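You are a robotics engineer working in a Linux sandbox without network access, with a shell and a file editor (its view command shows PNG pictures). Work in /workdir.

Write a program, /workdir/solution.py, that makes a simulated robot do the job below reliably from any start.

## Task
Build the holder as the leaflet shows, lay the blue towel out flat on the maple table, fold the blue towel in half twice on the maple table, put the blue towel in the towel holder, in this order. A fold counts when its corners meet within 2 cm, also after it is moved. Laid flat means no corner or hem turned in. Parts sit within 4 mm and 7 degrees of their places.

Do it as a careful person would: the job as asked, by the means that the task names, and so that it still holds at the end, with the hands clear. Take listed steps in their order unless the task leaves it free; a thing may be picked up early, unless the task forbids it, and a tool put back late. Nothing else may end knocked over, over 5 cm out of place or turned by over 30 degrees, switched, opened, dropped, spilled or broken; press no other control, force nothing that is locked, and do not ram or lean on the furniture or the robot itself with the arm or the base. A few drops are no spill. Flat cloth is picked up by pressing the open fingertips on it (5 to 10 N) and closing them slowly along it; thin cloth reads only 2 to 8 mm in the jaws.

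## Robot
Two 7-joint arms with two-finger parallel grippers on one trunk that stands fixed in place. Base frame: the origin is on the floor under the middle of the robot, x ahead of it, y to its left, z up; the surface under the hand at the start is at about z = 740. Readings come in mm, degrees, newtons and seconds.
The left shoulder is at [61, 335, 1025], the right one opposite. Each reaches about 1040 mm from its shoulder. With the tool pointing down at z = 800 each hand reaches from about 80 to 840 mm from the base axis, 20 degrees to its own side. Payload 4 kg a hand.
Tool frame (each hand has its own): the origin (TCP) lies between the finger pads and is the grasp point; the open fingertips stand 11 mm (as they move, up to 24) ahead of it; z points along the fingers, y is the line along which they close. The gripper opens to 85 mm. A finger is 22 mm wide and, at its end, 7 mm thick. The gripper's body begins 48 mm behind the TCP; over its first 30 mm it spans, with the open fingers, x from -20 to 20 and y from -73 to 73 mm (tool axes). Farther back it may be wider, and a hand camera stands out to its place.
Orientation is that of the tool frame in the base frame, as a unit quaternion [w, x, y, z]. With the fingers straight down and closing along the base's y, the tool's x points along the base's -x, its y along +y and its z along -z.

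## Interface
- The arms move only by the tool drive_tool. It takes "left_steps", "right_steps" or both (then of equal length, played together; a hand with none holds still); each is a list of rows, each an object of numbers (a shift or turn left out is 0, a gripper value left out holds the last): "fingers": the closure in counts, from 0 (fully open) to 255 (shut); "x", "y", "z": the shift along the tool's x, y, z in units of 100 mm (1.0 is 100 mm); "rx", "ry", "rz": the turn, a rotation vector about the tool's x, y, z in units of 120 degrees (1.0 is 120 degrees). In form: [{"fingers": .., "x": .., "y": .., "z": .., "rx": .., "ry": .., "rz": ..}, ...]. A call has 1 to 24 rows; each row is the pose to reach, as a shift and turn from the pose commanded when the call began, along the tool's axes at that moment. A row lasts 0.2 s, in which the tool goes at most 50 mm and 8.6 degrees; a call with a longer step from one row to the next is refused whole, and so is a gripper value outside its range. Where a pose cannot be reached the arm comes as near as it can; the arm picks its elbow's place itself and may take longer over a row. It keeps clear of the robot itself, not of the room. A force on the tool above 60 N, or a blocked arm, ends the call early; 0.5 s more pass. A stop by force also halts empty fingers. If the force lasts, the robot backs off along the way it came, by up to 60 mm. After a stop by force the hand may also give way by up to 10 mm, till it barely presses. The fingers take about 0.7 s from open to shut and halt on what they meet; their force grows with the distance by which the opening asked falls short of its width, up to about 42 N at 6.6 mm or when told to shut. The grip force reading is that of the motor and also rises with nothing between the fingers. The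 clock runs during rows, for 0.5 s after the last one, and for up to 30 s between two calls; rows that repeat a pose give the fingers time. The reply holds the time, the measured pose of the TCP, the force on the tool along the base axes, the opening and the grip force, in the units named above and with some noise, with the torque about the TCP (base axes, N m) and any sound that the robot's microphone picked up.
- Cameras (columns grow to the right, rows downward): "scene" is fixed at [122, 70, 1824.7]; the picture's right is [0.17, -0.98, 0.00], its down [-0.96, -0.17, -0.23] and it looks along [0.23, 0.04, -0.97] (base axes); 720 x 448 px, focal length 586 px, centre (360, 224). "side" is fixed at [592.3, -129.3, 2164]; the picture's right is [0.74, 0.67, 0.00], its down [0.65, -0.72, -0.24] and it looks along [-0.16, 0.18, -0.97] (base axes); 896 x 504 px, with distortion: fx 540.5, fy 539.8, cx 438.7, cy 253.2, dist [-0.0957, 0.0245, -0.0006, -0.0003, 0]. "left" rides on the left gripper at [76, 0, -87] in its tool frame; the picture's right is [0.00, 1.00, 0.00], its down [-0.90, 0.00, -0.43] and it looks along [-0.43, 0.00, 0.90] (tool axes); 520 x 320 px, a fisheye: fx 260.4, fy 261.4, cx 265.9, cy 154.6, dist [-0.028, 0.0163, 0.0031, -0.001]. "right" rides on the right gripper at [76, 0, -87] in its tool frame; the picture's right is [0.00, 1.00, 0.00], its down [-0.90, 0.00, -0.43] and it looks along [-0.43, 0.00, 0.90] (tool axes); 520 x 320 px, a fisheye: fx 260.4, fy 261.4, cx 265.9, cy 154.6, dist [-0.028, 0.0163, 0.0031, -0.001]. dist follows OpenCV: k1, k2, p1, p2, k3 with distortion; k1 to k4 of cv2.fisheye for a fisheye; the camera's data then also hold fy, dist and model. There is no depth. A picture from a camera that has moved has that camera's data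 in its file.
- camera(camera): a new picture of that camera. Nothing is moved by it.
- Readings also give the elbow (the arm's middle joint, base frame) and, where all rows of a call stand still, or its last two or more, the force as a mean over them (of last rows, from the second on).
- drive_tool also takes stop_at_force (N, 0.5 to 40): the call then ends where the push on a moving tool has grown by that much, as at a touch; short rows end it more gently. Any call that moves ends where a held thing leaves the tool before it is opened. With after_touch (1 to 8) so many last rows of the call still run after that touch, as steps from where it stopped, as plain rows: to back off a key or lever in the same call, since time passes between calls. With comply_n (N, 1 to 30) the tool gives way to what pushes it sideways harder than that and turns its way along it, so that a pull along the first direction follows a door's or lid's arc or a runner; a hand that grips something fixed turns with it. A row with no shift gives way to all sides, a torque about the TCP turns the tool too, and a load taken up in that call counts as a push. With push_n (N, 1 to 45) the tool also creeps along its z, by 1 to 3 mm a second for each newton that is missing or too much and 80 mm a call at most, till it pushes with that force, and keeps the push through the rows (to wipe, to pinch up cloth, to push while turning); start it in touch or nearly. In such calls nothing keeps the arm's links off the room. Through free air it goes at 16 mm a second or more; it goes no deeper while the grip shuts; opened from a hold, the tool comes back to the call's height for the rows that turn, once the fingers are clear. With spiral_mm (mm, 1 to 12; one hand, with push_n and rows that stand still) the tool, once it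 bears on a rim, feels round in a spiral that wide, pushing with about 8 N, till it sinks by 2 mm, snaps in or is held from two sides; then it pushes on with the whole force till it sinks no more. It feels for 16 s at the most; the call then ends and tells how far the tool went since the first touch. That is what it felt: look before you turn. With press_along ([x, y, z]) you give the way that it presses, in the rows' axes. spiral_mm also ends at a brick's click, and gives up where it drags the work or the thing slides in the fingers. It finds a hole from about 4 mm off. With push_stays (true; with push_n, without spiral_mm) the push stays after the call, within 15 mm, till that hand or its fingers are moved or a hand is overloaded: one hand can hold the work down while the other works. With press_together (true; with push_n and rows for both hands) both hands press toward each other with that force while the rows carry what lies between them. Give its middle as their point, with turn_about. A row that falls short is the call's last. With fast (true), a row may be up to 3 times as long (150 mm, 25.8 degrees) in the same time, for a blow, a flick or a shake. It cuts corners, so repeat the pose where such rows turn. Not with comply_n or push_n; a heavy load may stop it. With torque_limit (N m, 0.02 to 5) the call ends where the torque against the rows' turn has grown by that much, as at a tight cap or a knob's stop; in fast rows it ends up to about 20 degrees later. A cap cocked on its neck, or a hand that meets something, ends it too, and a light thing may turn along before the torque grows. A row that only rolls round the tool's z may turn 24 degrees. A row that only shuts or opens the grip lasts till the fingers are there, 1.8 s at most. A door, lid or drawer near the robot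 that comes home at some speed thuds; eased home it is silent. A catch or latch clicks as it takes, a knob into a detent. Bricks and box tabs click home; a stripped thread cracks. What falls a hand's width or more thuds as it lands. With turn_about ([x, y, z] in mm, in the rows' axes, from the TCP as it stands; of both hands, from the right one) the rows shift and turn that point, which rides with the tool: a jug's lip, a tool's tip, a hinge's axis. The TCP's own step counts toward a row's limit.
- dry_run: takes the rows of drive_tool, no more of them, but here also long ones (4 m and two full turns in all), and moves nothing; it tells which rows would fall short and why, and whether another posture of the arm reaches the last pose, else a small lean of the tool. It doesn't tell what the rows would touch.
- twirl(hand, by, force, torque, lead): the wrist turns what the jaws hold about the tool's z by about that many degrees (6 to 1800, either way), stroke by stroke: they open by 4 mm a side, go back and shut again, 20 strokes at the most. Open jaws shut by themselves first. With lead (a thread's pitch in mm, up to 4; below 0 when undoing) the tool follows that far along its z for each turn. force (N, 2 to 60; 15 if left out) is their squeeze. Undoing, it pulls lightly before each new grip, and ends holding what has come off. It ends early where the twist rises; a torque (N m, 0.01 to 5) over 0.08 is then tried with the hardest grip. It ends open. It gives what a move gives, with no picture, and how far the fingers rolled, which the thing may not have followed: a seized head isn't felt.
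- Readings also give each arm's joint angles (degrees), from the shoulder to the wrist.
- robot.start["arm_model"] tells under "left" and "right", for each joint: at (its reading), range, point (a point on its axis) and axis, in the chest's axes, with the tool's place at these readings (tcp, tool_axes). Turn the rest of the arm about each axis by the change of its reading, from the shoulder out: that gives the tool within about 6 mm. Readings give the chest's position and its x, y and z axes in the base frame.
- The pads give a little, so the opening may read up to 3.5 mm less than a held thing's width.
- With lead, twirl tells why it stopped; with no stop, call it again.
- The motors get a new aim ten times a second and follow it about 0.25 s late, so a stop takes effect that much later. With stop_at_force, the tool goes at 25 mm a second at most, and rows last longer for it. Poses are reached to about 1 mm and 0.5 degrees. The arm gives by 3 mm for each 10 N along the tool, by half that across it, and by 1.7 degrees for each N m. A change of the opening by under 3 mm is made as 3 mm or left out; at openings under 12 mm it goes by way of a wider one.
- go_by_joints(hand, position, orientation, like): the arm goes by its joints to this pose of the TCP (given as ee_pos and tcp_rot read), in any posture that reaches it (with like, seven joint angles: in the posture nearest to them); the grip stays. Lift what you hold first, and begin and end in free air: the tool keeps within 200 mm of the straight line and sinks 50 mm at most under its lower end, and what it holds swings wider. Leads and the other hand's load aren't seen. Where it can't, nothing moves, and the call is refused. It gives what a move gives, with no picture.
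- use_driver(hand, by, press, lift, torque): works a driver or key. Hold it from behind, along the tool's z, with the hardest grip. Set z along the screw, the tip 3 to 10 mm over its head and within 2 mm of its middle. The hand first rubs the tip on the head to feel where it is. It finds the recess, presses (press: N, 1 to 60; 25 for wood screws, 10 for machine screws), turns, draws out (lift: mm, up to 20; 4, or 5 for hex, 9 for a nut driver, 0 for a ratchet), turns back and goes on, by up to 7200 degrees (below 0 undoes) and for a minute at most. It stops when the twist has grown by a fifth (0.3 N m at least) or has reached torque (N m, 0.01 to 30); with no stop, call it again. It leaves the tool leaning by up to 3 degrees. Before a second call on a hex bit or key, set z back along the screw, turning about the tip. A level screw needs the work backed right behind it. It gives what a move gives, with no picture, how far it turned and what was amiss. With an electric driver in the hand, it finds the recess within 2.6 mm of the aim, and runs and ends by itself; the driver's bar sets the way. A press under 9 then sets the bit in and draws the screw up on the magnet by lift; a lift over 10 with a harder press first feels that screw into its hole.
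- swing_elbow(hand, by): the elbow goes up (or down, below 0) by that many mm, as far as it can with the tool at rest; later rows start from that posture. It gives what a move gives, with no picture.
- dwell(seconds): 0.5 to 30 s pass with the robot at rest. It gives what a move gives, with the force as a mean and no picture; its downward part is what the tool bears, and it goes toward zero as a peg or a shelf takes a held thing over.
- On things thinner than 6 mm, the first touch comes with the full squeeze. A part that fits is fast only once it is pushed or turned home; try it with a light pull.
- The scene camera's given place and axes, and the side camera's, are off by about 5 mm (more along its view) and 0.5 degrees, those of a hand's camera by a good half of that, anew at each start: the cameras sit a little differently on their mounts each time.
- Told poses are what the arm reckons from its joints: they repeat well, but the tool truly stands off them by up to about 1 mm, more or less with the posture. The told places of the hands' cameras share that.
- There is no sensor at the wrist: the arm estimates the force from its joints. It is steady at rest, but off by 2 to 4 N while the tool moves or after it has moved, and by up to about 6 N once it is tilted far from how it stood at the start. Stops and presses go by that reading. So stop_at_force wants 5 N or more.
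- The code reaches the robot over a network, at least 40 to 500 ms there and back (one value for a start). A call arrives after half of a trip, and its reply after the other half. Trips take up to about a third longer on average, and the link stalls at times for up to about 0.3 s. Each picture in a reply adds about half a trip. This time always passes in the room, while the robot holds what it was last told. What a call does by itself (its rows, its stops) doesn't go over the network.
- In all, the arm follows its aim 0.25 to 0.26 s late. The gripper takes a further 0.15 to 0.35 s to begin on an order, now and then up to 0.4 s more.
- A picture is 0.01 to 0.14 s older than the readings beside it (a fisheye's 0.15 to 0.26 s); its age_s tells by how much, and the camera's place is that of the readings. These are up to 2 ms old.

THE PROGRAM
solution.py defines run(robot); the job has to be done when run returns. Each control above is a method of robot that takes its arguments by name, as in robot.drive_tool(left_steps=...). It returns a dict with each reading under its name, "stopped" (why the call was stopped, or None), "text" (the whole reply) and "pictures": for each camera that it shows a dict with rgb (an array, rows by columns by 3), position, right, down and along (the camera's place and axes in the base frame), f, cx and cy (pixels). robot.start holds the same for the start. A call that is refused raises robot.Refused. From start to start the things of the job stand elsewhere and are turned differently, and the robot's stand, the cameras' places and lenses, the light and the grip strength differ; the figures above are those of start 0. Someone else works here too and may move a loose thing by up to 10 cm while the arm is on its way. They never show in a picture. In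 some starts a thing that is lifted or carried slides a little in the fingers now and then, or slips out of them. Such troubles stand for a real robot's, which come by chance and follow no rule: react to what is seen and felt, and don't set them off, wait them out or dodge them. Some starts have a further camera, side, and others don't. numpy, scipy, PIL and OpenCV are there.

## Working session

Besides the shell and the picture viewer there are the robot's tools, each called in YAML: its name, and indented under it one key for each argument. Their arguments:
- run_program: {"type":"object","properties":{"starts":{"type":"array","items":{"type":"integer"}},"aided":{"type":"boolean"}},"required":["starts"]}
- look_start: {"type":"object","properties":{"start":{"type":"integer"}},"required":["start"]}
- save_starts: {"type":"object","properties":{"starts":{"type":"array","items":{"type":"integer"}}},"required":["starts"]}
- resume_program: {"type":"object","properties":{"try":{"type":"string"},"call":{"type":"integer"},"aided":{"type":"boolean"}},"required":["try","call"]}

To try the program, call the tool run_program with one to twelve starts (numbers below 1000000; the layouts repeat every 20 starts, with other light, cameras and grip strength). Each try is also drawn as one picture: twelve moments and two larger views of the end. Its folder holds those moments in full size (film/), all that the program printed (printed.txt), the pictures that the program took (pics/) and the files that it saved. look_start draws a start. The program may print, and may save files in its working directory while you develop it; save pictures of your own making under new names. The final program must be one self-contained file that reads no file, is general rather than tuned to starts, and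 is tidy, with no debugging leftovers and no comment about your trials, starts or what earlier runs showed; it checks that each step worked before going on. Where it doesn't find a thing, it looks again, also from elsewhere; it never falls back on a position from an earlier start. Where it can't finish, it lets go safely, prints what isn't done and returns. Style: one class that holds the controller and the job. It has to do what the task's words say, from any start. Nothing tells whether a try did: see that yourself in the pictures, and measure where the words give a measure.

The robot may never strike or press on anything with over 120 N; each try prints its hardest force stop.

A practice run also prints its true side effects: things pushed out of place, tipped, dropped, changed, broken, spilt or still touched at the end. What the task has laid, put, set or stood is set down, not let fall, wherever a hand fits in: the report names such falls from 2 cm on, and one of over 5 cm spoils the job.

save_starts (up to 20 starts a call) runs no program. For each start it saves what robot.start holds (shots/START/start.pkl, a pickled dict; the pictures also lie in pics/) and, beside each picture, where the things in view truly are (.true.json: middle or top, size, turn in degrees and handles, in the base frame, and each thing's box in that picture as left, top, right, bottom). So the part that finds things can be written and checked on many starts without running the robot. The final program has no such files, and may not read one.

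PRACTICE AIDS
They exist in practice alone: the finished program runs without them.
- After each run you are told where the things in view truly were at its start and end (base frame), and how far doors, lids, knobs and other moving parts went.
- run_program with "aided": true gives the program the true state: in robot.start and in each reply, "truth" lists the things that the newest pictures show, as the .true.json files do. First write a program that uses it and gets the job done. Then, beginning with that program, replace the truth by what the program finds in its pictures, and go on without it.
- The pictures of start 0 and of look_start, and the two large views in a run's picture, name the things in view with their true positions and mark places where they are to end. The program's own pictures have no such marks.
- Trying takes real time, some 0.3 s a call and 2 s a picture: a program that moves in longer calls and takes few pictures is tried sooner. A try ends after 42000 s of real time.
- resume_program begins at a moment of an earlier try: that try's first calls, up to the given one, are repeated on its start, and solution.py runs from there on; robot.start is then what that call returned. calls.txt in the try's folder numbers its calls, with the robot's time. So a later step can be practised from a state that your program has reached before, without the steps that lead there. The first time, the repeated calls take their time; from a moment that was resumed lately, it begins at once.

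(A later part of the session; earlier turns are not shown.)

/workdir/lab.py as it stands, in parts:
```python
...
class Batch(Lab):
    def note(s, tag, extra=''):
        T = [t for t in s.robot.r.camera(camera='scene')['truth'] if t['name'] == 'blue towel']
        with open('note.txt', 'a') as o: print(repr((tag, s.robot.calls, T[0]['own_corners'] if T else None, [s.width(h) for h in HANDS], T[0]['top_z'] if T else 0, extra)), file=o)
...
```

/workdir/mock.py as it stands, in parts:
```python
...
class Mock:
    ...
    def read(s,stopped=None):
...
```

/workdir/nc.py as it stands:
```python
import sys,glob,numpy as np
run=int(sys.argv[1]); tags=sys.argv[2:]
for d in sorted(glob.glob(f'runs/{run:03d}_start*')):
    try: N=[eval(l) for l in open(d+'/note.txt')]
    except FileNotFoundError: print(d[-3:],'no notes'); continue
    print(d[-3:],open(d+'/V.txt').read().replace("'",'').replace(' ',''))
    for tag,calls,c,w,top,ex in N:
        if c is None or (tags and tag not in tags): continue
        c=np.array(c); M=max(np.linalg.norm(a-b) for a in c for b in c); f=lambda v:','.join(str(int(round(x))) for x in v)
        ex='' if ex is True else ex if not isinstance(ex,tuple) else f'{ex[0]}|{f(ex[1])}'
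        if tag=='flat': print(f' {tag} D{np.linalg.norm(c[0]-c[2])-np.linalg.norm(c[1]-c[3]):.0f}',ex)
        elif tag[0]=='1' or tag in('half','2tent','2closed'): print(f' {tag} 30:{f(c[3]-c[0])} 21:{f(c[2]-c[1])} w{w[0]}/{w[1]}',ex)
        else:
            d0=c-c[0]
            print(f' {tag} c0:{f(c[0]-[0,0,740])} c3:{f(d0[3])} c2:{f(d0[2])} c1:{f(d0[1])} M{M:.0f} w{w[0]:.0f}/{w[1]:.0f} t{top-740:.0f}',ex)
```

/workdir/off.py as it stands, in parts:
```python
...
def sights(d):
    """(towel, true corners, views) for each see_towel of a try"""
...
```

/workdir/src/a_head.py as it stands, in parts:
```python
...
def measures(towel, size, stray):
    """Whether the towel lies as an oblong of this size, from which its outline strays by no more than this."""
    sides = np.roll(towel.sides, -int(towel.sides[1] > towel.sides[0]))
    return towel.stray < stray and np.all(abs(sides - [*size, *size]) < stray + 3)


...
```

```bash
cd /workdir && python nc.py 77 half 2hung 2A0 2B0 2C0 packet 3closed 3hung 3A0 again 4closed 4hung | cut -c1-110
```

```text
260 {twist:0,W:56,turned:0,D:104,roll1:0}
 half 30:-8,5,0 21:-7,3,6 w85.3/85.3 7|273,196,286,197
 2hung c0:413,205,33 c3:4,9,22 c2:-28,-2,10 c1:-27,-9,4 M40 w4/4 t178 
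 2C0 c0:292,176,3 c3:-12,-21,-2 c2:-1,-15,-2 c1:8,-5,-2 M26 w4/4 t28 
 2B0 c0:517,204,1 c3:-22,14,0 c2:-21,3,0 c1:-9,-6,0 M26 w4/4 t31 
 2A0 c0:491,204,1 c3:-20,14,0 c2:-22,5,0 c1:-9,-6,0 M24 w4/4 t32 
 packet c0:497,200,1 c3:-19,14,0 c2:-22,6,0 c1:-8,-6,0 M24 w85/85 t28 13|141,200,149,200
 3closed c0:495,205,1 c3:-25,11,2 c2:-20,4,0 c1:-6,-7,0 M27 w5/4 t32 
 3hung c0:410,209,52 c3:-5,8,24 c2:-13,10,18 c1:-11,-3,1 M26 w5/4 t182 
 3A0 c0:473,205,2 c3:-25,13,2 c2:-21,10,-1 c1:-3,-4,-1 M28 w5/4 t35 
 again c0:471,209,2 c3:-17,9,1 c2:-21,10,-1 c1:-3,-4,-1 M23 w85/85 t31 11|196,140,195,151
 4closed c0:476,214,2 c3:-20,9,1 c2:-22,9,-1 c1:-4,-4,-1 M24 w4/4 t35 
 4hung c0:378,210,43 c3:-3,7,23 c2:-21,8,6 c1:-16,-4,1 M28 w4/4 t182 
 again c0:487,209,4 c3:-20,12,-2 c2:-13,8,-3 c1:-4,-6,-2 M24 w85/85 t27 12|198,141,201,145
261 {twist:5,W:56,turned:0,D:112,roll1:0}
 half 30:-4,5,1 21:-2,4,10 w85.2/85.2 8|275,193,281,195
 2hung c0:412,209,32 c3:0,0,9 c2:-28,-1,10 c1:-19,-6,4 M30 w4/4 t175 
 2C0 c0:295,183,2 c3:-3,-8,4 c2:-5,-17,-1 c1:5,-6,-1 M18 w4/4 t32 
 2B0 c0:518,206,5 c3:-4,2,0 c2:-19,5,-4 c1:-10,-4,-4 M20 w5/4 t26 
 2A0 c0:491,207,3 c3:-2,2,1 c2:-21,6,-2 c1:-11,-3,-2 M22 w5/5 t28 
 packet c0:494,205,4 c3:-3,3,1 c2:-20,6,-3 c1:-10,-3,-3 M21 w85/85 t22 5|140,197,138,199
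 3closed c0:502,205,4 c3:-3,2,0 c2:-20,5,-3 c1:-9,-4,-3 M21 w6/5 t24 
 3hung c0:380,206,39 c3:1,0,7 c2:-26,-1,6 c1:-19,-3,4 M27 w6/5 t182 
 3A0 c0:488,211,5 c3:0,1,1 c2:-10,-1,-4 c1:-5,-5,-3 M11 w6/5 t28 
 again c0:489,211,5 c3:-1,1,1 c2:-11,-1,-4 c1:-6,-5,-3 M12 w85/85 t18 3|140,194,138,198
 4closed c0:495,212,5 c3:-3,0,1 c2:-11,-1,-4 c1:-6,-5,-3 M12 w13/12 t22 
 4hung c0:440,115,5 c3:-52,96,47 c2:-80,96,32 c1:-8,1,-4 M129 w13/12 t174 
 again c0:485,120,11 c3:-16,84,4 c2:-29,80,-10 c1:-5,-5,-10 M91 w85/85 t41 22|158,223,128,203
262 no notes
263 {twist:0,W:50,turned:0,D:112,roll1:30}
 half 30:-9,3,2 21:-8,3,9 w85.1/84.8 5|274,196,284,197
 2hung c0:461,114,1 c3:-55,79,42 c2:-72,87,41 c1:-122,-10,0 M122 w2/6 t178 
 2C0 c0:474,235,4 c3:-182,-71,-1 c2:-184,-71,-3 c1:-75,-104,-3 M197 w2/5 t37 
 2B0 c0:587,50,1 c3:-74,144,1 c2:-81,148,0 c1:-132,25,0 M169 w2/4 t32 
 2A0 c0:560,27,1 c3:-74,168,1 c2:-83,170,0 c1:-133,57,0 M189 w2/4 t30 
 packet c0:562,28,1 c3:-76,167,1 c2:-85,168,0 c1:-135,56,0 M188 w85/85 t28 49|202,223,176,207
264 {twist:5,W:50,turned:0,D:104,roll1:0}
 half 30:-4,5,0 21:-4,3,2 w85.2/85.2 16|268,199,293,197
 2hung c0:415,212,36 c3:1,-1,8 c2:-20,-1,6 c1:-19,-6,3 M21 w5/4 t178 
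 2C0 c0:294,186,4 c3:-7,-9,0 c2:-2,-16,-3 c1:5,-6,-3 M16 w4/4 t30 
 2B0 c0:518,209,2 c3:-6,5,0 c2:-18,4,-1 c1:-9,-2,-1 M18 w5/4 t25 
 2A0 c0:492,210,2 c3:-3,5,0 c2:-21,5,-1 c1:-10,-2,-1 M22 w5/4 t27 
 packet c0:495,205,2 c3:-3,5,0 c2:-19,7,-1 c1:-8,-1,-1 M20 w85/85 t18 5|141,200,139,200
 3closed c0:503,205,2 c3:-7,5,2 c2:-18,7,-1 c1:-8,-1,-1 M19 w9/7 t25 
 3hung c0:408,188,35 c3:-6,13,18 c2:-9,21,-1 c1:-7,16,0 M23 w4/4 t178 
 3A0 c0:482,191,6 c3:-12,18,-3 c2:-5,19,-5 c1:-1,11,-4 M22 w4/4 t32 
 again c0:483,192,6 c3:-12,19,-3 c2:-5,18,-5 c1:-1,10,-4 M23 w85/85 t20 8|140,197,144,192
 4closed c0:483,198,5 c3:-14,21,-3 c2:-5,17,-4 c1:-1,10,-3 M25 w3/4 t21 
 4hung c0:369,208,41 c3:14,15,31 c2:-13,-6,-15 c1:-11,-2,1 M57 w3/4 t179 
 again c0:495,203,4 c3:-30,20,-3 c2:0,-3,-3 c1:-3,-3,-1 M38 w85/85 t20 11|140,205,143,200
265 {twist:10,W:50,turned:0,D:112,roll1:0}
 half 30:-4,6,1 21:-3,3,7 w85.2/85.2 5|276,197,278,194
 2hung c0:405,191,31 c3:6,5,14 c2:-22,1,15 c1:-13,-5,7 M28 w4/4 t180 
 2C0 c0:293,169,7 c3:-8,-17,1 c2:-3,-20,-6 c1:4,-7,-6 M21 w3/4 t29 
 2B0 c0:523,190,3 c3:-18,6,4 c2:-26,5,-2 c1:-5,-7,-2 M27 w4/4 t30 
 2A0 c0:496,192,3 c3:-17,6,4 c2:-29,5,-2 c1:-4,-7,-2 M29 w3/4 t30 
 packet c0:509,184,3 c3:-16,8,4 c2:-28,7,-2 c1:-5,-6,-2 M29 w85/85 t30 7|138,196,152,198
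 3closed c0:510,191,2 c3:-20,6,5 c2:-28,5,-1 c1:-4,-7,-1 M28 w4/6 t30 
 3hung c0:414,199,44 c3:5,-1,24 c2:-33,9,17 c1:-21,0,0 M40 w4/4 t184 
 3A0 c0:489,199,4 c3:-21,5,3 c2:-25,5,-3 c1:-4,-5,-3 M26 w4/4 t32 
 again c0:490,201,4 c3:-20,6,4 c2:-26,5,-3 c1:-5,-5,-3 M27 w85/85 t31 7|197,137,196,151
 4closed c0:494,208,3 c3:-20,4,5 c2:-26,4,-2 c1:-5,-4,-2 M26 w14/4 t31 
 4hung c0:430,107,3 c3:-42,99,52 c2:-64,89,33 c1:-10,2,-2 M119 w13/4 t174 
 again c0:474,82,3 c3:0,114,2 c2:-19,100,-2 c1:-42,20,-2 M114 w85/85 t37 14|139,212,130,193
266 {twist:0,W:56,turned:1,D:104,roll1:30}
 half 30:-6,2,1 21:-7,5,7 w85.2/85.2 4|274,196,281,198
 2hung c0:413,231,34 c3:14,-7,18 c2:-30,-1,7 c1:-23,-6,3 M46 w8/4 t178 
 2A0 c0:489,233,1 c3:-12,-11,6 c2:-16,-1,0 c1:-4,-9,0 M17 w9/4 t30 
 2B0 c0:513,233,2 c3:-15,-20,15 c2:-14,0,-1 c1:-4,-7,-1 M29 w8/4 t40 
 2C0 c0:285,199,2 c3:16,-22,13 c2:0,-12,-1 c1:6,-5,-1 M30 w4/4 t37 
 packet c0:285,199,2 c3:10,-23,4 c2:0,-12,-1 c1:6,-4,-1 M25 w85/85 t26 9|192,137,195,151
 3closed c0:285,206,2 c3:6,-56,6 c2:0,-12,-1 c1:6,-5,-1 M57 w5/8 t33 
 3hung c0:286,109,37 c3:44,4,42 c2:-6,-15,-3 c1:-4,-7,2 M70 w4/4 t175 
 3A0 c0:486,227,3 c3:-36,-41,2 c2:-6,9,-2 c1:-3,3,-1 M58 w4/4 t32 
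 again c0:487,227,2 c3:-30,-44,3 c2:-6,9,-1 c1:-2,3,0 M58 w85/85 t29 8|137,198,142,190
 4closed c0:491,228,2 c3:-30,-45,3 c2:-7,8,-1 c1:-3,3,0 M58 w4/4 t32 
 4hung c0:386,230,43 c3:-7,-36,29 c2:-20,11,-3 c1:-10,6,1 M58 w4/4 t183 
 again c0:489,218,3 c3:-27,-37,3 c2:-7,12,-2 c1:-5,6,-1 M53 w85/85 t24 8|139,198,142,193
267 {twist:5,W:56,turned:1,D:112,roll1:30}
 half 30:-5,-1,3 21:-1,1,3 w84.9/84.9 5|278,196,277,197
 2hung c0:396,177,12 c3:14,-6,4 c2:-8,23,45 c1:-7,20,40 M55 w4/5 t171 
 2A0 c0:507,180,1 c3:-1,-4,2 c2:-55,24,0 c1:-42,17,0 M61 w4/6 t25 
 2B0 c0:533,181,1 c3:-2,-4,2 c2:-49,21,0 c1:-42,17,0 M53 w4/5 t23 
 2C0 c0:300,180,1 c3:0,-5,2 c2:-22,-46,0 c1:-20,-40,0 M51 w3/5 t26 
 packet c0:301,181,1 c3:-1,-5,2 c2:-23,-46,0 c1:-21,-41,0 M51 w85/85 t18 10|199,133,205,160
 3closed c0:300,185,1 c3:0,-6,2 c2:-21,-46,0 c1:-20,-41,0 M51 w11/8 t28 
 3hung c0:418,55,1 c3:-105,0,46 c2:-139,-6,60 c1:-39,-35,0 M152 w11/4 t186 
 3A0 c0:526,19,1 c3:-53,133,0 c2:-63,174,0 c1:-27,75,0 M185 w10/4 t34 
 again c0:531,21,1 c3:-58,131,0 c2:-68,173,0 c1:-32,75,0 M186 w85/85 t33 25|174,203,135,210
268 {twist:10,W:56,turned:1,D:104,roll1:0}
 half 30:-1,6,1 21:0,4,6 w85.2/85.2 9|275,193,279,194
 2hung c0:413,155,30 c3:1,-1,5 c2:-23,-2,9 c1:-17,-6,5 M25 w4/5 t175 
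 2A0 c0:491,158,1 c3:-2,0,2 c2:-22,-3,0 c1:-6,-8,0 M22 w4/6 t28 
 2B0 c0:518,156,1 c3:-3,0,4 c2:-19,0,0 c1:-6,-6,0 M19 w5/5 t26 
 2C0 c0:292,129,1 c3:-4,-6,4 c2:-3,-20,0 c1:4,-6,0 M20 w4/3 t29 
 packet c0:292,130,1 c3:-4,-7,4 c2:-3,-21,0 c1:4,-7,0 M21 w85/85 t26 9|198,138,199,148
 3closed c0:286,136,1 c3:-1,-5,4 c2:-3,-21,0 c1:4,-6,0 M21 w6/4 t24 
 3hung c0:288,18,37 c3:-2,4,8 c2:8,-12,1 c1:5,-8,3 M20 w4/4 t175 
 3A0 c0:483,158,2 c3:-5,-2,3 c2:-12,0,-1 c1:-4,-4,-1 M12 w4/4 t27 
 again c0:488,155,2 c3:-1,-3,3 c2:-12,0,-1 c1:-4,-5,-1 M12 w85/85 t18 3|142,197,138,195
 4closed c0:491,157,2 c3:0,-1,2 c2:-13,1,-1 c1:-5,-3,-1 M13 w6/4 t22 
 4hung c0:386,154,41 c3:3,-2,4 c2:-19,-4,0 c1:-13,-1,4 M22 w5/4 t179 
 again c0:487,159,3 c3:2,-2,1 c2:-11,-2,-2 c1:-6,-3,-1 M13 w85/85 t18 3|140,195,138,198
269 {twist:0,W:50,turned:1,D:112,roll1:0}
 half 30:-2,7,1 21:-4,4,5 w85.3/85.3 6|279,199,280,196
 2hung c0:397,193,37 c3:13,3,8 c2:-26,5,19 c1:-22,-10,5 M41 w3/4 t182 
 2A0 c0:480,200,1 c3:2,2,3 c2:-31,4,0 c1:-7,-8,0 M33 w3/4 t30 
 2B0 c0:504,200,2 c3:1,2,1 c2:-27,3,-1 c1:-7,-3,-1 M28 w3/4 t29 
 2C0 c0:294,167,2 c3:-7,-7,2 c2:-4,-23,-1 c1:3,-5,-1 M23 w3/4 t31 
 packet c0:294,167,2 c3:-7,-8,2 c2:-4,-23,-1 c1:3,-5,-1 M23 w85/85 t30 8|145,198,138,197
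 3closed c0:300,180,2 c3:-8,-9,4 c2:-5,-20,-1 c1:4,-4,-1 M21 w3/5 t27 
 3hung c0:369,67,1 c3:-72,-3,41 c2:-72,-26,43 c1:7,-6,0 M92 w3/5 t180 
 3A0 c0:515,96,21 c3:-28,89,-19 c2:-35,91,-20 c1:-10,-1,-20 M100 w3/5 t50 
 again c0:516,96,19 c3:-29,90,-16 c2:-36,91,-18 c1:-11,-1,-18 M100 w85/85 t48 28|141,182,167,204
270 no notes
271 {twist:10,W:50,turned:1,D:112,roll1:30}
 half 30:0,2,2 21:1,3,3 w85.1/85.1 5|279,195,274,196
 2hung c0:421,118,1 c3:-14,52,39 c2:-47,55,46 c1:-67,-6,5 M86 w3/3 t178 
 2A0 c0:510,104,1 c3:-24,66,2 c2:-38,68,0 c1:-62,-2,0 M78 w4/4 t37 
 2B0 c0:535,92,1 c3:-25,83,3 c2:-33,80,0 c1:-74,-17,0 M111 w3/4 t44 
 2C0 c0:426,159,1 c3:-136,-18,2 c2:-135,-25,0 c1:-23,-53,0 M137 w3/3 t42 
 packet c0:426,159,1 c3:-136,-18,2 c2:-135,-25,0 c1:-23,-53,0 M137 w85/85 t41 49|198,182,219,135
```

```bash
cd /workdir && sed -n 1,45p lab.py | cut -c1-260; cat mock.py | cut -c1-240
```

```text
class Lab(Dev):
    ims = []
    def snap(s, hand, tag, box=(130, 390, 120, 320)):
        c = s.robot.r.camera(camera=hand)['pictures'][hand]['rgb'][box[2]:box[3], box[0]:box[1]]
        im = cv2.resize(np.ascontiguousarray(c[..., ::-1]), None, fx=1.25, fy=1.25, interpolation=cv2.INTER_CUBIC)
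        cv2.putText(im, tag, (3, 14), 0, 0.5, (0, 0, 255), 1, cv2.LINE_AA); s.ims.append(im)
    def sheet(s, cols, name='sheet.png'):
        ims = s.ims + [0 * s.ims[0]] * (-len(s.ims) % cols)
        cv2.imwrite(name, np.vstack([np.hstack(ims[i:i + cols]) for i in range(0, len(ims), cols)]))
    def aimj(s, hand, edge, out, gap, width, roll=0, yaw=None, pitch=None):
        """gap: how far the outer finger's inner face stands outside the edge"""
        xy = edge + (gap - width / 2) * out
        yaw = wrap(bearing(out) + 90, s.easy_yaw(hand, xy), 180) if yaw is None else yaw
        aim = s.footing(hand, xy, yaw)
        if pitch is not None: aim[4] = pitch; aim[2] = TABLE + 11 * abs(np.sin(np.radians(pitch)))
        aim[5] = -roll * out @ heading(aim[3] + 90)
        return aim
    def truetowel(s):
        """towel of the last look"""
        return s.see_towel()
    def geom(s, towel, toward, end, spots, splay):
        corners = np.roll(towel.corners, int(abs(unit(towel.corners[1] - towel.corners[0]) @ toward) < 0.7), 0)
        right, left = sorted(((corners[0] + corners[1]) / 2, (corners[2] + corners[3]) / 2), key=sum)
        length = (corners[1] - corners[0] + corners[2] - corners[3]) / 2
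        line = unit(unit(left - right) + heading(wrap(bearing(length) + 90, bearing(left - right), 180)))
        aims, ends = {}, {}
        for hand, inset in spots.items():
            offset = HANDS[hand] * (np.linalg.norm(left - right) / 2 - inset)
            xy = (left + right) / 2 + offset * line
            yaw = wrap(bearing(-HANDS[hand] * line), s.easy_yaw(hand, xy)); z = TABLE + 11 * np.sin(np.radians(splay))
            aims[hand] = pose([*xy, z], yaw, splay); ends[hand] = pose([*(end + offset * toward[::-1]), z], 90 * round(yaw / 90), splay)
        return aims, ends, np.linalg.norm(length)
    shots = False
    def say(s, tag, hs=HANDS):
        Dev.say(s, tag, hs)
        if s.shots and tag in ('closed', 'pinched', 'low'):
            for h in s.shots: s.snap(h, f'{tag} {h} {s.width(h)}')
    def C(s): return np.array([t for t in s.robot.r.camera(camera='scene')['truth'] if t['name'] == 'blue towel'][0]['own_corners'])
    def close(s, hands, start, end, push, rows=8):
        widths = np.interp(np.arange(1, rows + 4), [0, rows], [start, end])
        paths = {h: [s.at[h] + pose((drawn_back(w) - drawn_back(start)) * s.axes(h)[:, 2], 0) for w in widths] for h in hands}
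        return s.play(paths, dict.fromkeys(hands, widths), push_n=push)
def LL(c): return np.array([np.linalg.norm(c[0] - c[3]), np.linalg.norm(c[1] - c[2])]).round()
def variant(V):
    import os
"""Kinematic stand-in for smoke tests: python mock.py layout [layout...]"""
import sys,os,pickle,json,glob,numpy as np,cv2,importlib.util,io,contextlib,traceback
from scipy.spatial.transform import Rotation as Ro
sp=importlib.util.spec_from_file_location('sol','/workdir/solution.py'); S=importlib.util.module_from_spec(sp); sp.loader.exec_module(S)
class Mock:
    class Refused(Exception): pass
    def __init__(s,n):
        st=pickle.load(open(f'/workdir/shots/{n}/start.pkl','rb')); T={}
        for f in glob.glob(f'/workdir/shots/{n}/**/*.true.json',recursive=True):
            j=json.load(open(f))
            for t in (j if isinstance(j,list) else j['things']):
                if 'centre' in t: T[(t['name'],tuple(t['centre']))]=t
        s.T=list(T.values()); s.P={}
        for i,t in enumerate(s.T):
            sz={'towel holder':S.BASE,'side slat':S.SIDE,'cross slat':S.CROSS,'slat board':(290,140,12)}.get(t['name'])
            if sz: s.P[i]=S.standing(sz,t['centre'][:2],752 if sz[1]==10 else 740,t['yaw']+90)
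            if t['name']=='towel holder': s.base=s.P[i]
        s.towel=S.standing((392,275,2),(390,[t for t in s.T if t['name']=='blue towel'][0]['centre'][1]),740,88)
        s.H={h:dict(p=np.array(st[h+'_ee_pos']),R=np.diag([-1.,1,-1]),w=85.,yaw=0.,held=None) for h in S.HANDS}
        for h in S.HANDS: s.H[h]['R']=S.frame(-180); s.H[h]['yaw']=-180.
        s.t=0; s.calls=0; s.pics=0; s.start=s.read(); s.start['truth']=s.truth()
    def truth(s):
        for i,p in s.P.items(): s.T[i]=dict(s.T[i],centre=p.middle.round().tolist(),yaw=p.yaw-90,tilt=0)
        return [dict(t,own_corners=t.get('own_corners',[[0,0,0]]*4)) for t in s.T]
    def read(s,stopped=None):
        r={'stopped':stopped,'text':'','clock':s.t,'chest position':[0,0,1025]}
        for h,H in s.H.items():
            sh=np.array([61,335 if h=='left' else -335,1025]); w=H['p']-309*H['R'][:,2]; q=S.bearing(w-sh)-180-H['yaw']
            far=np.linalg.norm(w-sh); lean=np.degrees(np.arccos((w-sh)[2]/far)-np.arccos(np.clip((421**2+far**2-314**2)/(842*far),-1,1)))
            if s.calls>3 and lean<3: print('   MOCK lean',h,round(lean),H['p'].round(),s.calls)
            if s.calls>3 and (abs(q)>178 or not 262<np.linalg.norm(w-sh)<712): print('   MOCK reach',h,round(q),round(np.linalg.norm(w-sh)),H['p'].round())
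            r.update({h+'_ee_pos':H['p'].tolist(),h+'_tcp_rot':np.roll(Ro.from_matrix(H['R']).as_quat(),1).tolist(),h+'_grip_width':H['w'],h+'_contact_force':[0,0,0],h+'_elbow':sh.tolist(),h+'_joint angles':[0,20,0,0,0,0]+[q if h=='left' el
        return r
    def dwell(s,seconds): s.t+=seconds; return s.read()
    def drive_tool(s,stop_at_force=None,push_n=None,**k):
        stopped=None; s.calls+=1
        for h,H in s.H.items():
            rows=k.get(h+'_steps')
            if not rows: continue
            assert 1<=len(rows)<=24; p0,R0=H['p'].copy(),H['R'].copy()
            for r in rows:
                p=p0+R0@np.array([r['x'],r['y'],r['z']])*100; R=R0@Ro.from_rotvec(np.array([r['rx'],r['ry'],r['rz']])*120,degrees=True).as_matrix()
                if np.linalg.norm(p-H['p'])>50.01*(3 if k.get('fast') else 1) or S.angle_between(R,H['R'])>8.61*(3 if k.get('fast') else 1): raise s.Refused(f'step {np.linalg.norm(p-H["p"])} {S.angle_between(R,H["R"])}')
                H['p'],H['R']=p,R; H['yaw']=S.wrap(Ro.from_matrix(R*[-1,1,-1]).as_euler('ZXY',degrees=True)[0],H['yaw']); tip=p+24*R[:,2]
                if 'fingers' in r:
                    H['w']=85*(1-r['fingers']/255)
                    if H['w']>11: H['held']=None
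                    elif H['held'] is None:
                        for P in s.P.values():
                            if P.size[1]==10 and np.linalg.norm((P.middle-tip)[:2])<8 and tip[2]<815: H['held']=(P,tip[2]-P.middle[2]); H['rel']=R.T@P.axes
                    H['w']=10. if H['held'] else max(H['w'],2.5 if s.towel.size[0]>200 else 6)
                if H['held']:
                    P,dz=H['held']; P.middle=tip-[0,0,dz]; P.axes=R@H['rel']; P.yaw=S.bearing(P.axes[:,0]); d=(P.middle-s.base.middle)@s.base.axes
                    if stop_at_force:
                        floor=(747 if np.hypot(d[0],abs(d[1])-98)<2 else 753 if abs(abs(d[1])-98)<2 else 759) if P.size==S.SIDE else (759 if np.hypot(d[0]-110,d[1])<2 else 783 if abs(d[0]-110)<2 else 807)
                        e=floor-(P.middle[2]-P.size[2]/2)
                        if e>0: H['p'][2]+=e; P.middle[2]+=e; stopped='force'; break
            if h=='right' and abs(H['w']-24)<0.1 and H['p'][2]<805 and 'fingers' in rows[0] and s.H['left']['p'][2]<805 and abs(s.H['left']['w']-24)<0.1:
                m=(s.H['left']['p']+H['p'])[:2]/2; L=s.towel.size[0]
                s.towel=S.standing((275,195,2),m+[0,75],740,0) if L>300 else S.standing((195,135,2),m+[45,0],740,90) if L>250 else S.standing((195,135,2),S.local(s.base,-25),760,s.base.yaw)
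            if push_n: H['p'][2]+=20*S.inside(s.base,H['p'][:2])+742-(H['p']+24*H['R'][:,2])[2]
        s.t+=0.2*max(len(k.get(h+'_steps',[])) for h in S.HANDS)+0.7
        return s.read(stopped)
    def camera(s,camera):
        s.pics+=1
        if camera not in s.H: return {'pictures':{camera:{}},'truth':s.truth()}
        H=s.H[camera]; R=H['R']; A=R@np.array([[0,1,0],[-0.9015,0,-0.4328],[-0.4328,0,0.9015]]).T; o=H['p']+R@[76,0,-87]
        x,y=np.meshgrid((np.arange(520)-260)/260,(np.arange(320)-160)/260); a=np.hypot(x,y)+1e-9; D=np.dstack([x/a*np.sin(a),y/a*np.sin(a),np.cos(a)])@A.T
        at=lambda z:o+D*((z-o[2])/np.minimum(D[...,2],-1e-3))[...,None]
        im=np.zeros((320,520,3))+[215,180,120]; G=at(742); m=S.inside(s.towel,G[...,:2]); im[m]=[60,110,170]
        im[m&(((G[...,:2]-s.towel.middle[:2])@S.heading(s.towel.yaw+90)+120)%39.5<13)]=[215,210,195]
        for P in sorted(s.P.values(),key=lambda P:(P.size[1]==10,-np.linalg.norm(P.middle-o))):
            im[S.hits(P,o,o+D)]=[225,220,205] if P.size[1]==140 else [80,50,32]; G=at(P.middle[2]+P.size[2]/2)[...,:2]
            if P.size[1]!=140: im[S.inside(P,G)]=[150,105,75]
            if P.size==S.SIDE: im[S.inside(S.standing((12,10,1),S.local(P,110),0,P.yaw),G)]=[40,25,15]
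            if P.size==S.BASE:
                for sg in (1,-1): im[S.inside(S.standing(S.GROOVE,S.local(P,0,sg*98),0,P.yaw),G)]=[40,22,15]
        if s.towel.middle[2]>755: im[S.inside(s.towel,at(765)[...,:2])]=[60,110,170]
        return {'truth':s.truth(),'pictures':{camera:dict(rgb=im.astype(np.uint8),position=o,right=A[:,0],down=A[:,1],along=A[:,2],f=260,fy=260,cx=260,cy=160,dist=[0,0,0,0])}}
os.makedirs('/tmp/mock',exist_ok=True); os.chdir('/tmp/mock')
for n in sys.argv[1:]:
    m=Mock(int(n)); out=io.StringIO()
    try:
        with contextlib.redirect_stdout(out): S.run(m)
    except Exception: out.write('CRASH '+traceback.format_exc()[-900:])
    L=out.getvalue().split('\n'); bad=[i for i,l in enumerate(L) if 'CRASH' in l]
    print(n,'t',round(m.t),'calls',m.calls,'pics',m.pics,*(L if os.environ.get('V') else [l for l in L if 'MOCK' in l or 'FAIL' in l or 'ot done' in l][:8]+(L[bad[0]:] if bad else [])),sep='\n' if bad or os.environ.get('V') else ' ')
```

```bash
cd /workdir && python nc.py 77 2tent 2closed | cut -c1-80; python nc.py 76 2closed 2hung | cut -c1-100 | head -50
```

```text
260 {twist:0,W:56,turned:0,D:104,roll1:0}
 2tent 30:-7,2,1 21:-7,2,6 w11.9/10.4 
 2closed 30:-15,5,0 21:-4,3,5 w4.1/3.5 
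261 {twist:5,W:56,turned:0,D:112,roll1:0}
 2tent 30:-5,3,2 21:3,7,9 w11.6/12.8 
 2closed 30:-5,3,2 21:3,5,10 w4.4/4.4 
262 no notes
263 {twist:0,W:50,turned:0,D:112,roll1:30}
 2tent 30:-19,5,2 21:-5,2,9 w13.6/13.6 
 2closed 30:-20,6,2 21:0,3,10 w2.4/5.6 
264 {twist:5,W:50,turned:0,D:104,roll1:0}
 2tent 30:-4,3,0 21:-3,4,2 w13.2/13.2 
 2closed 30:-5,3,0 21:-3,3,2 w5.2/4.0 
265 {twist:10,W:50,turned:0,D:112,roll1:0}
 2tent 30:-8,3,2 21:2,4,8 w13.9/14.4 
 2closed 30:-9,2,1 21:1,4,8 w5.5/4.0 
266 {twist:0,W:56,turned:1,D:104,roll1:30}
 2tent 30:-5,2,1 21:-5,5,5 w13.9/13.7 
 2closed 30:-11,-1,2 21:-5,5,5 w8.4/3.6 
267 {twist:5,W:56,turned:1,D:112,roll1:30}
 2tent 30:-5,-2,3 21:0,1,2 w14.0/14.5 
 2closed 30:-6,-2,3 21:0,1,2 w4.4/5.3 
268 {twist:10,W:56,turned:1,D:104,roll1:0}
 2tent 30:0,2,2 21:4,5,6 w12.8/12.4 
 2closed 30:0,2,2 21:3,5,5 w4.4/5.2 
269 {twist:0,W:50,turned:1,D:112,roll1:0}
 2tent 30:-3,5,1 21:-2,4,5 w13.5/13.5 
 2closed 30:-4,5,1 21:-1,4,5 w3.1/4.4 
270 no notes
271 {twist:10,W:50,turned:1,D:112,roll1:30}
 2tent 30:-11,2,1 21:11,8,2 w13.2/13.2 
 2closed 30:-12,3,1 21:12,8,3 w2.8/3.1 
240 ({bite:36,thick:4.5,push:7,most:15,pitches:(0,18)},{w:56,ease:7})
 2closed 30:-9,6,2 21:-8,2,2 w12.0/6.8 
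 2hung c0:425,127,1 c3:-12,78,53 c2:-39,74,41 c1:-63,-7,0 M112 w12/6 t179 
241 ({bite:50,thick:4.5,push:7,most:15,pitches:(-3,8)},{w:60,ease:7})
 2closed 30:-9,5,1 21:-4,2,9 w12.5/6.4 
 2hung c0:428,142,1 c3:-12,67,51 c2:-41,69,40 c1:-78,-16,0 M118 w12/6 t174 
242 ({bite:64,thick:4.5,push:7,most:15,pitches:(0,18)},{w:56,ease:4})
 2closed 30:-12,-1,2 21:-5,3,3 w8.0/4.4 
 2hung c0:398,193,31 c3:3,1,14 c2:-15,8,10 c1:-15,4,5 M20 w4/4 t177 
243 ({bite:36,thick:7,push:7,most:15,pitches:(-3,8)},{w:60,ease:4})
 2closed 30:-10,5,1 21:-4,0,6 w12.5/5.6 
 2hung c0:461,119,1 c3:-57,76,49 c2:-84,75,37 c1:-78,-1,0 M119 w12/6 t174 
244 ({bite:50,thick:7,push:7,most:15,pitches:(0,18)},{w:56,ease:7})
 2closed 30:-19,4,0 21:-4,4,8 w4.5/6.3 
 2hung c0:414,207,31 c3:-3,3,21 c2:-27,4,13 c1:-20,-4,4 M30 w4/6 t178 
245 ({bite:64,thick:7,push:7,most:15,pitches:(-3,8)},{w:60,ease:7})
 2closed 30:-11,4,1 21:-5,3,6 w12.4/6.5 
 2hung c0:441,114,1 c3:-28,72,52 c2:-63,79,39 c1:-79,-7,0 M108 w12/6 t179 
246 ({bite:36,thick:4.5,push:12,most:15,pitches:(0,18)},{w:56,ease:4})
 2closed 30:-13,8,0 21:-7,2,7 w11.2/3.6 
 2hung c0:434,169,1 c3:-32,63,52 c2:-53,59,39 c1:-60,-17,0 M99 w11/4 t175 
247 ({bite:50,thick:4.5,push:12,most:15,pitches:(-3,8)},{w:60,ease:4})
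 2closed 30:-12,5,1 21:-8,0,5 w12.9/9.5 
 2hung c0:475,89,1 c3:-72,101,51 c2:-94,99,35 c1:-122,15,2 M141 w13/10 t171 
248 ({bite:64,thick:4.5,push:12,most:15,pitches:(0,18)},{w:56,ease:7})
 2closed 30:-10,4,2 21:-5,5,5 w13.2/4.3 
 2hung c0:456,76,1 c3:-52,73,52 c2:-67,75,36 c1:-67,-6,0 M107 w13/4 t177 
249 ({bite:36,thick:7,push:12,most:15,pitches:(-3,8)},{w:60,ease:7})
 2closed 30:-13,6,1 21:-8,2,5 w12.0/4.0 
 2hung c0:450,113,1 c3:-45,76,51 c2:-69,76,39 c1:-61,4,0 M110 w12/4 t176 
250 ({bite:50,thick:7,push:12,most:15,pitches:(0,18)},{w:56,ease:4})
 2closed 30:-19,5,1 21:-7,6,5 w4.4/6.0 
 2hung c0:422,162,33 c3:-3,3,19 c2:-29,10,7 c1:-26,1,4 M31 w4/4 t178 
251 ({bite:64,thick:7,push:12,most:15,pitches:(-3,8)},{w:60,ease:4})
 2closed 30:-15,7,2 21:0,7,7 w4.2/4.6 
 2hung c0:399,165,28 c3:2,10,22 c2:-24,9,12 c1:-17,1,6 M28 w4/5 t172 
```

```bash
cd /workdir && cat > t25.py <<'E'
import glob,numpy as np
for d in sorted(glob.glob('runs/0[67]*_start*/note.txt')):
    N=[eval(l) for l in open(d)]
    f=[n for n in N if n[0]=='flat' and n[2]]; h=[n for n in N if n[0]=='half' and n[2]]
    if not f or not h: continue
    c=np.array(f[0][2]); e=np.array(h[0][2])
    if np.linalg.norm(e[0]-e[3])>40: continue
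    a=c[1]-c[0]; b=c[3]-c[0]
    top=(3,2) if c[3,1]>c[0,1] else (0,1)
    try: V=open(d.replace('note','V')).read()[:60]
    except: V=''
    print(d[5:17],'c1-c0',np.sign(a[0]),'c3-c0',np.sign(b[1]),'D',round(np.linalg.norm(c[0]-c[2])-np.linalg.norm(c[1]-c[3])),'off',(e[3]-e[0])[:2].round(),(e[2]-e[1])[:2].round(),V)
E
python t25.py
```

```text
072_start200 c1-c0 -1.0 c3-c0 1.0 D 8 off [-8.  1.] [-9.  7.] {'bias': 0, 'taut1': 0, 'pinch': (58, 42, 7), 'inset': 17, '
072_start201 c1-c0 -1.0 c3-c0 1.0 D 9 off [-4.  5.] [-5.  4.] {'bias': 0.8, 'taut1': 1, 'pinch': (48, 34, 6), 'inset': 17,
072_start202 c1-c0 -1.0 c3-c0 1.0 D 8 off [-4.  8.] [-7.  6.] {'bias': -0.8, 'taut1': 0, 'pinch': (58, 42, 7), 'inset': 30
072_start203 c1-c0 -1.0 c3-c0 1.0 D 5 off [-3.  6.] [-7.  4.] {'bias': 0, 'taut1': 1, 'pinch': (48, 34, 6), 'inset': 30, '
072_start204 c1-c0 -1.0 c3-c0 1.0 D 6 off [-2. 10.] [-5.  8.] {'bias': 0.8, 'taut1': 0, 'pinch': (58, 42, 7), 'inset': 17,
072_start205 c1-c0 -1.0 c3-c0 1.0 D 11 off [-7.  4.] [-12.   4.] {'bias': -0.8, 'taut1': 1, 'pinch': (48, 34, 6), 'inset': 17
072_start206 c1-c0 -1.0 c3-c0 1.0 D 9 off [-5.  8.] [-7.  8.] {'bias': 0, 'taut1': 0, 'pinch': (58, 42, 7), 'inset': 30, '
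072_start207 c1-c0 -1.0 c3-c0 1.0 D 14 off [-5.  5.] [-12.   2.] {'bias': 0.8, 'taut1': 1, 'pinch': (48, 34, 6), 'inset': 30,
072_start208 c1-c0 -1.0 c3-c0 1.0 D 12 off [-8.  9.] [-8.  6.] {'bias': -0.8, 'taut1': 0, 'pinch': (58, 42, 7), 'inset': 17
072_start209 c1-c0 -1.0 c3-c0 1.0 D 4 off [-5.  5.] [-5.  6.] {'bias': 0, 'taut1': 1, 'pinch': (48, 34, 6), 'inset': 17, '
072_start210 c1-c0 -1.0 c3-c0 1.0 D 12 off [-2.  9.] [-10.   4.] {'bias': 0.8, 'taut1': 0, 'pinch': (58, 42, 7), 'inset': 30,
072_start211 c1-c0 -1.0 c3-c0 1.0 D 8 off [-5.  4.] [-8.  5.] {'bias': -0.8, 'taut1': 1, 'pinch': (48, 34, 6), 'inset': 30
073_start220 c1-c0 -1.0 c3-c0 1.0 D 8 off [-5.  2.] [-5.  3.] {'pinch': (56, 56, 14), 'inset': 15, 'bite': 44}
073_start221 c1-c0 -1.0 c3-c0 1.0 D -2 off [-2.  4.] [-2.  2.] {'pinch': (52, 52, 0), 'inset': 15, 'bite': 44}
073_start222 c1-c0 -1.0 c3-c0 1.0 D 4 off [-5.  7.] [-6.  5.] {'pinch': (52, 64, 0), 'inset': 15, 'bite': 44}
073_start223 c1-c0 -1.0 c3-c0 1.0 D 1 off [-2.  6.] [-2.  6.] {'pinch': (56, 56, 14), 'inset': 36, 'bite': 44}
073_start225 c1-c0 -1.0 c3-c0 1.0 D 11 off [-5.  5.] [-7.  7.] {'pinch': (52, 64, 0), 'inset': 36, 'bite': 44}
073_start226 c1-c0 -1.0 c3-c0 1.0 D 5 off [-6.  5.] [-4.  4.] {'pinch': (56, 56, 14), 'inset': 15, 'bite': 54}
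073_start227 c1-c0 -1.0 c3-c0 1.0 D 9 off [-6.  6.] [-7.  6.] {'pinch': (52, 52, 0), 'inset': 15, 'bite': 54}
073_start228 c1-c0 -1.0 c3-c0 1.0 D 8 off [-8.  4.] [-1.  3.] {'pinch': (52, 64, 0), 'inset': 15, 'bite': 54}
073_start230 c1-c0 -1.0 c3-c0 1.0 D 8 off [-3.  1.] [-3.  5.] {'pinch': (52, 52, 0), 'inset': 36, 'bite': 54}
073_start231 c1-c0 -1.0 c3-c0 1.0 D 8 off [-7.  5.] [-4.  4.] {'pinch': (52, 64, 0), 'inset': 36, 'bite': 54}
076_start240 c1-c0 -1.0 c3-c0 1.0 D 7 off [-6.  6.] [-8.  3.] ({'bite': 36, 'thick': 4.5, 'push': 7, 'most': 15, 'pitches'
076_start241 c1-c0 -1.0 c3-c0 1.0 D 6 off [-4.  4.] [-3.  4.] ({'bite': 50, 'thick': 4.5, 'push': 7, 'most': 15, 'pitches'
076_start242 c1-c0 -1.0 c3-c0 1.0 D 7 off [-7.  4.] [-6.  3.] ({'bite': 64, 'thick': 4.5, 'push': 7, 'most': 15, 'pitches'
076_start243 c1-c0 -1.0 c3-c0 1.0 D 5 off [-8.  5.] [-5.  1.] ({'bite': 36, 'thick': 7, 'push': 7, 'most': 15, 'pitches': 
076_start244 c1-c0 -1.0 c3-c0 1.0 D 8 off [-9.  6.] [-9.  3.] ({'bite': 50, 'thick': 7, 'push': 7, 'most': 15, 'pitches': 
076_start245 c1-c0 -1.0 c3-c0 1.0 D 6 off [-6.  5.] [-5.  4.] ({'bite': 64, 'thick': 7, 'push': 7, 'most': 15, 'pitches': 
076_start246 c1-c0 -1.0 c3-c0 1.0 D 8 off [-9.  9.] [-9.  4.] ({'bite': 36, 'thick': 4.5, 'push': 12, 'most': 15, 'pitches
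076_start247 c1-c0 -1.0 c3-c0 1.0 D 9 off [-8.  6.] [-7.  1.] ({'bite': 50, 'thick': 4.5, 'push': 12, 'most': 15, 'pitches
076_start248 c1-c0 -1.0 c3-c0 1.0 D 8 off [-5.  5.] [-6.  6.] ({'bite': 64, 'thick': 4.5, 'push': 12, 'most': 15, 'pitches
076_start249 c1-c0 -1.0 c3-c0 1.0 D 10 off [-9.  6.] [-7.  4.] ({'bite': 36, 'thick': 7, 'push': 12, 'most': 15, 'pitches':
076_start250 c1-c0 -1.0 c3-c0 1.0 D 12 off [-9.  5.] [-9.  6.] ({'bite': 50, 'thick': 7, 'push': 12, 'most': 15, 'pitches':
076_start251 c1-c0 -1.0 c3-c0 1.0 D 4 off [-3.  4.] [-4.  5.] ({'bite': 64, 'thick': 7, 'push': 12, 'most': 15, 'pitches':
077_start260 c1-c0 -1.0 c3-c0 1.0 D 9 off [-8.  5.] [-7.  3.] {'twist': 0, 'W': 56, 'turned': 0, 'D': 104, 'roll1': 0}
077_start261 c1-c0 -1.0 c3-c0 1.0 D 4 off [-4.  5.] [-2.  4.] {'twist': 5, 'W': 56, 'turned': 0, 'D': 112, 'roll1': 0}
077_start263 c1-c0 -1.0 c3-c0 1.0 D 8 off [-9.  3.] [-8.  3.] {'twist': 0, 'W': 50, 'turned': 0, 'D': 112, 'roll1': 30}
077_start264 c1-c0 -1.0 c3-c0 1.0 D 4 off [-4.  5.] [-4.  3.] {'twist': 5, 'W': 50, 'turned': 0, 'D': 104, 'roll1': 0}
077_start265 c1-c0 -1.0 c3-c0 1.0 D 11 off [-4.  6.] [-3.  3.] {'twist': 10, 'W': 50, 'turned': 0, 'D': 112, 'roll1': 0}
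077_start266 c1-c0 -1.0 c3-c0 1.0 D 9 off [-6.  2.] [-7.  5.] {'twist': 0, 'W': 56, 'turned': 1, 'D': 104, 'roll1': 30}
077_start267 c1-c0 -1.0 c3-c0 1.0 D 8 off [-5. -1.] [-1.  1.] {'twist': 5, 'W': 56, 'turned': 1, 'D': 112, 'roll1': 30}
077_start268 c1-c0 -1.0 c3-c0 1.0 D 6 off [-1.  6.] [0. 4.] {'twist': 10, 'W': 56, 'turned': 1, 'D': 104, 'roll1': 0}
077_start269 c1-c0 -1.0 c3-c0 1.0 D 0 off [-2.  7.] [-4.  4.] {'twist': 0, 'W': 50, 'turned': 1, 'D': 112, 'roll1': 0}
077_start271 c1-c0 -1.0 c3-c0 1.0 D 5 off [0. 2.] [1. 3.] {'twist': 10, 'W': 50, 'turned': 1, 'D': 112, 'roll1': 30}
```

```bash
cd /workdir && cat off.py | cut -c1-220; cat > t26.py <<'E'
from off import *
from multiprocessing import Pool
def one(d):
    out=[]
    try:
      N=[eval(l) for l in open(d+'/note.txt')]; h=[n for n in N if n[0]=='half' and n[2]]
      e=np.array(h[0][2]) if h else np.zeros((4,3))
      for t,C,V in sights(d):
        if t is None or C is None: continue
        if S.measures(t,S.TOWEL,16):
            c=sorted(t.corners,key=lambda c:c[1]); L=sorted(c[2:],key=lambda c:c[0]); R=sorted(c[:2],key=lambda c:c[0])
            D=np.linalg.norm(R[1]-L[0])-np.linalg.norm(R[0]-L[1])
            T=np.linalg.norm(C[0]-C[2])-np.linalg.norm(C[1]-C[3])
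            out.append((d[5:],round(t.stray),round(D),round(T),((e[3]-e[0])[0]+(e[2]-e[1])[0])/2))
    except FileNotFoundError: pass
    return out
with Pool(12) as p: R=sum(p.map(one,sorted(glob.glob('runs/07[2367]_start*'))),[])
for r in R: print(*r[:4],round(r[4],1),end=' | ')
A=np.array([r[2:] for r in R if r[1]<=11 and r[0][:3]!='077' and abs(r[4])<20]); print(); print(np.corrcoef(A.T).round(2),A.mean(0),A.std(0),np.polyfit(A[:,0],A[:,2],1))
E
python t26.py
```

```text
import pickle,glob,re,numpy as np,importlib.util
sp=importlib.util.spec_from_file_location('sol','/workdir/solution.py'); S=importlib.util.module_from_spec(sp); sp.loader.exec_module(S)
def job(d):
    J=S.TowelJob.__new__(S.TowelJob); J.mount={h:np.array(m) for h,m in eval(open(d+'/mount.txt').read()).items()}; J.tint=dict.fromkeys(S.HANDS,(0,0.16,-0.35)); return J
def sights(d):
    """(towel, true corners, views) for each see_towel of a try"""
    J=job(d); F=sorted(glob.glob(d+'/p*_seetowel.pkl'))
    for a,b in zip(F[::2],F[1::2]):
        P=[pickle.load(open(f,'rb')) for f in (a,b)]
        V=[J.develop(f.split('_')[-2],p) for f,p in zip((a,b),P)]
        T=[t for p in P for t in p.get('truth',[]) if t['name']=='blue towel']
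        yield J.towel_in(V),(np.array(T[-1]['own_corners']) if T else None),V
072_start200 4 9 8 -8.5 | 072_start201 6 10 9 -4.5 | 072_start202 7 10 8 -5.5 | 072_start203 7 10 5 -5.0 | 072_start204 7 6 6 -3.5 | 072_start205 16 16 36 -9.5 | 072_start205 5 11 11 -9.5 | 072_start206 9 9 9 -6.0 | 072_start207 11 7 14 -8.5 | 072_start208 6 14 15 -8.0 | 072_start208 5 12 12 -8.0 | 072_start209 10 6 4 -5.0 | 072_start210 13 5 16 -6.0 | 072_start210 9 2 12 -6.0 | 072_start211 8 8 8 -6.5 | 073_start220 6 9 8 -5.0 | 073_start221 7 2 -2 -2.0 | 073_start222 5 2 4 -5.5 | 073_start223 5 4 1 -2.0 | 073_start225 6 7 11 -6.0 | 073_start226 7 5 5 -5.0 | 073_start227 5 11 9 -6.5 | 073_start228 8 10 8 -4.5 | 073_start230 5 9 8 -3.0 | 073_start231 6 10 8 -5.5 | 076_start240 9 7 7 -7.0 | 076_start241 9 9 6 -3.5 | 076_start242 7 5 7 -6.5 | 076_start243 9 10 5 -6.5 | 076_start244 7 8 8 -9.0 | 076_start245 8 8 6 -5.5 | 076_start246 7 14 8 -9.0 | 076_start247 9 15 9 -7.5 | 076_start248 7 6 8 -5.5 | 076_start249 5 10 10 -8.0 | 076_start250 6 11 12 -9.0 | 076_start251 6 8 4 -3.5 | 077_start260 6 10 9 -7.5 | 077_start261 5 7 4 -3.0 | 077_start263 6 8 8 -8.5 | 077_start264 6 7 4 -4.0 | 077_start265 7 14 15 -3.5 | 077_start265 5 14 11 -3.5 | 077_start266 6 11 9 -6.5 | 077_start267 6 7 8 -3.0 | 077_start268 7 7 6 -0.5 | 077_start269 9 8 0 -3.0 | 077_start271 7 10 5 0.5 | 
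[[ 1.   0.5 -0.5]
 [ 0.5  1.  -0.7]
 [-0.5 -0.7  1. ]] [ 8.4  7.7 -6. ] [3.2 3.4 2. ] [-0.3 -3.4]
```

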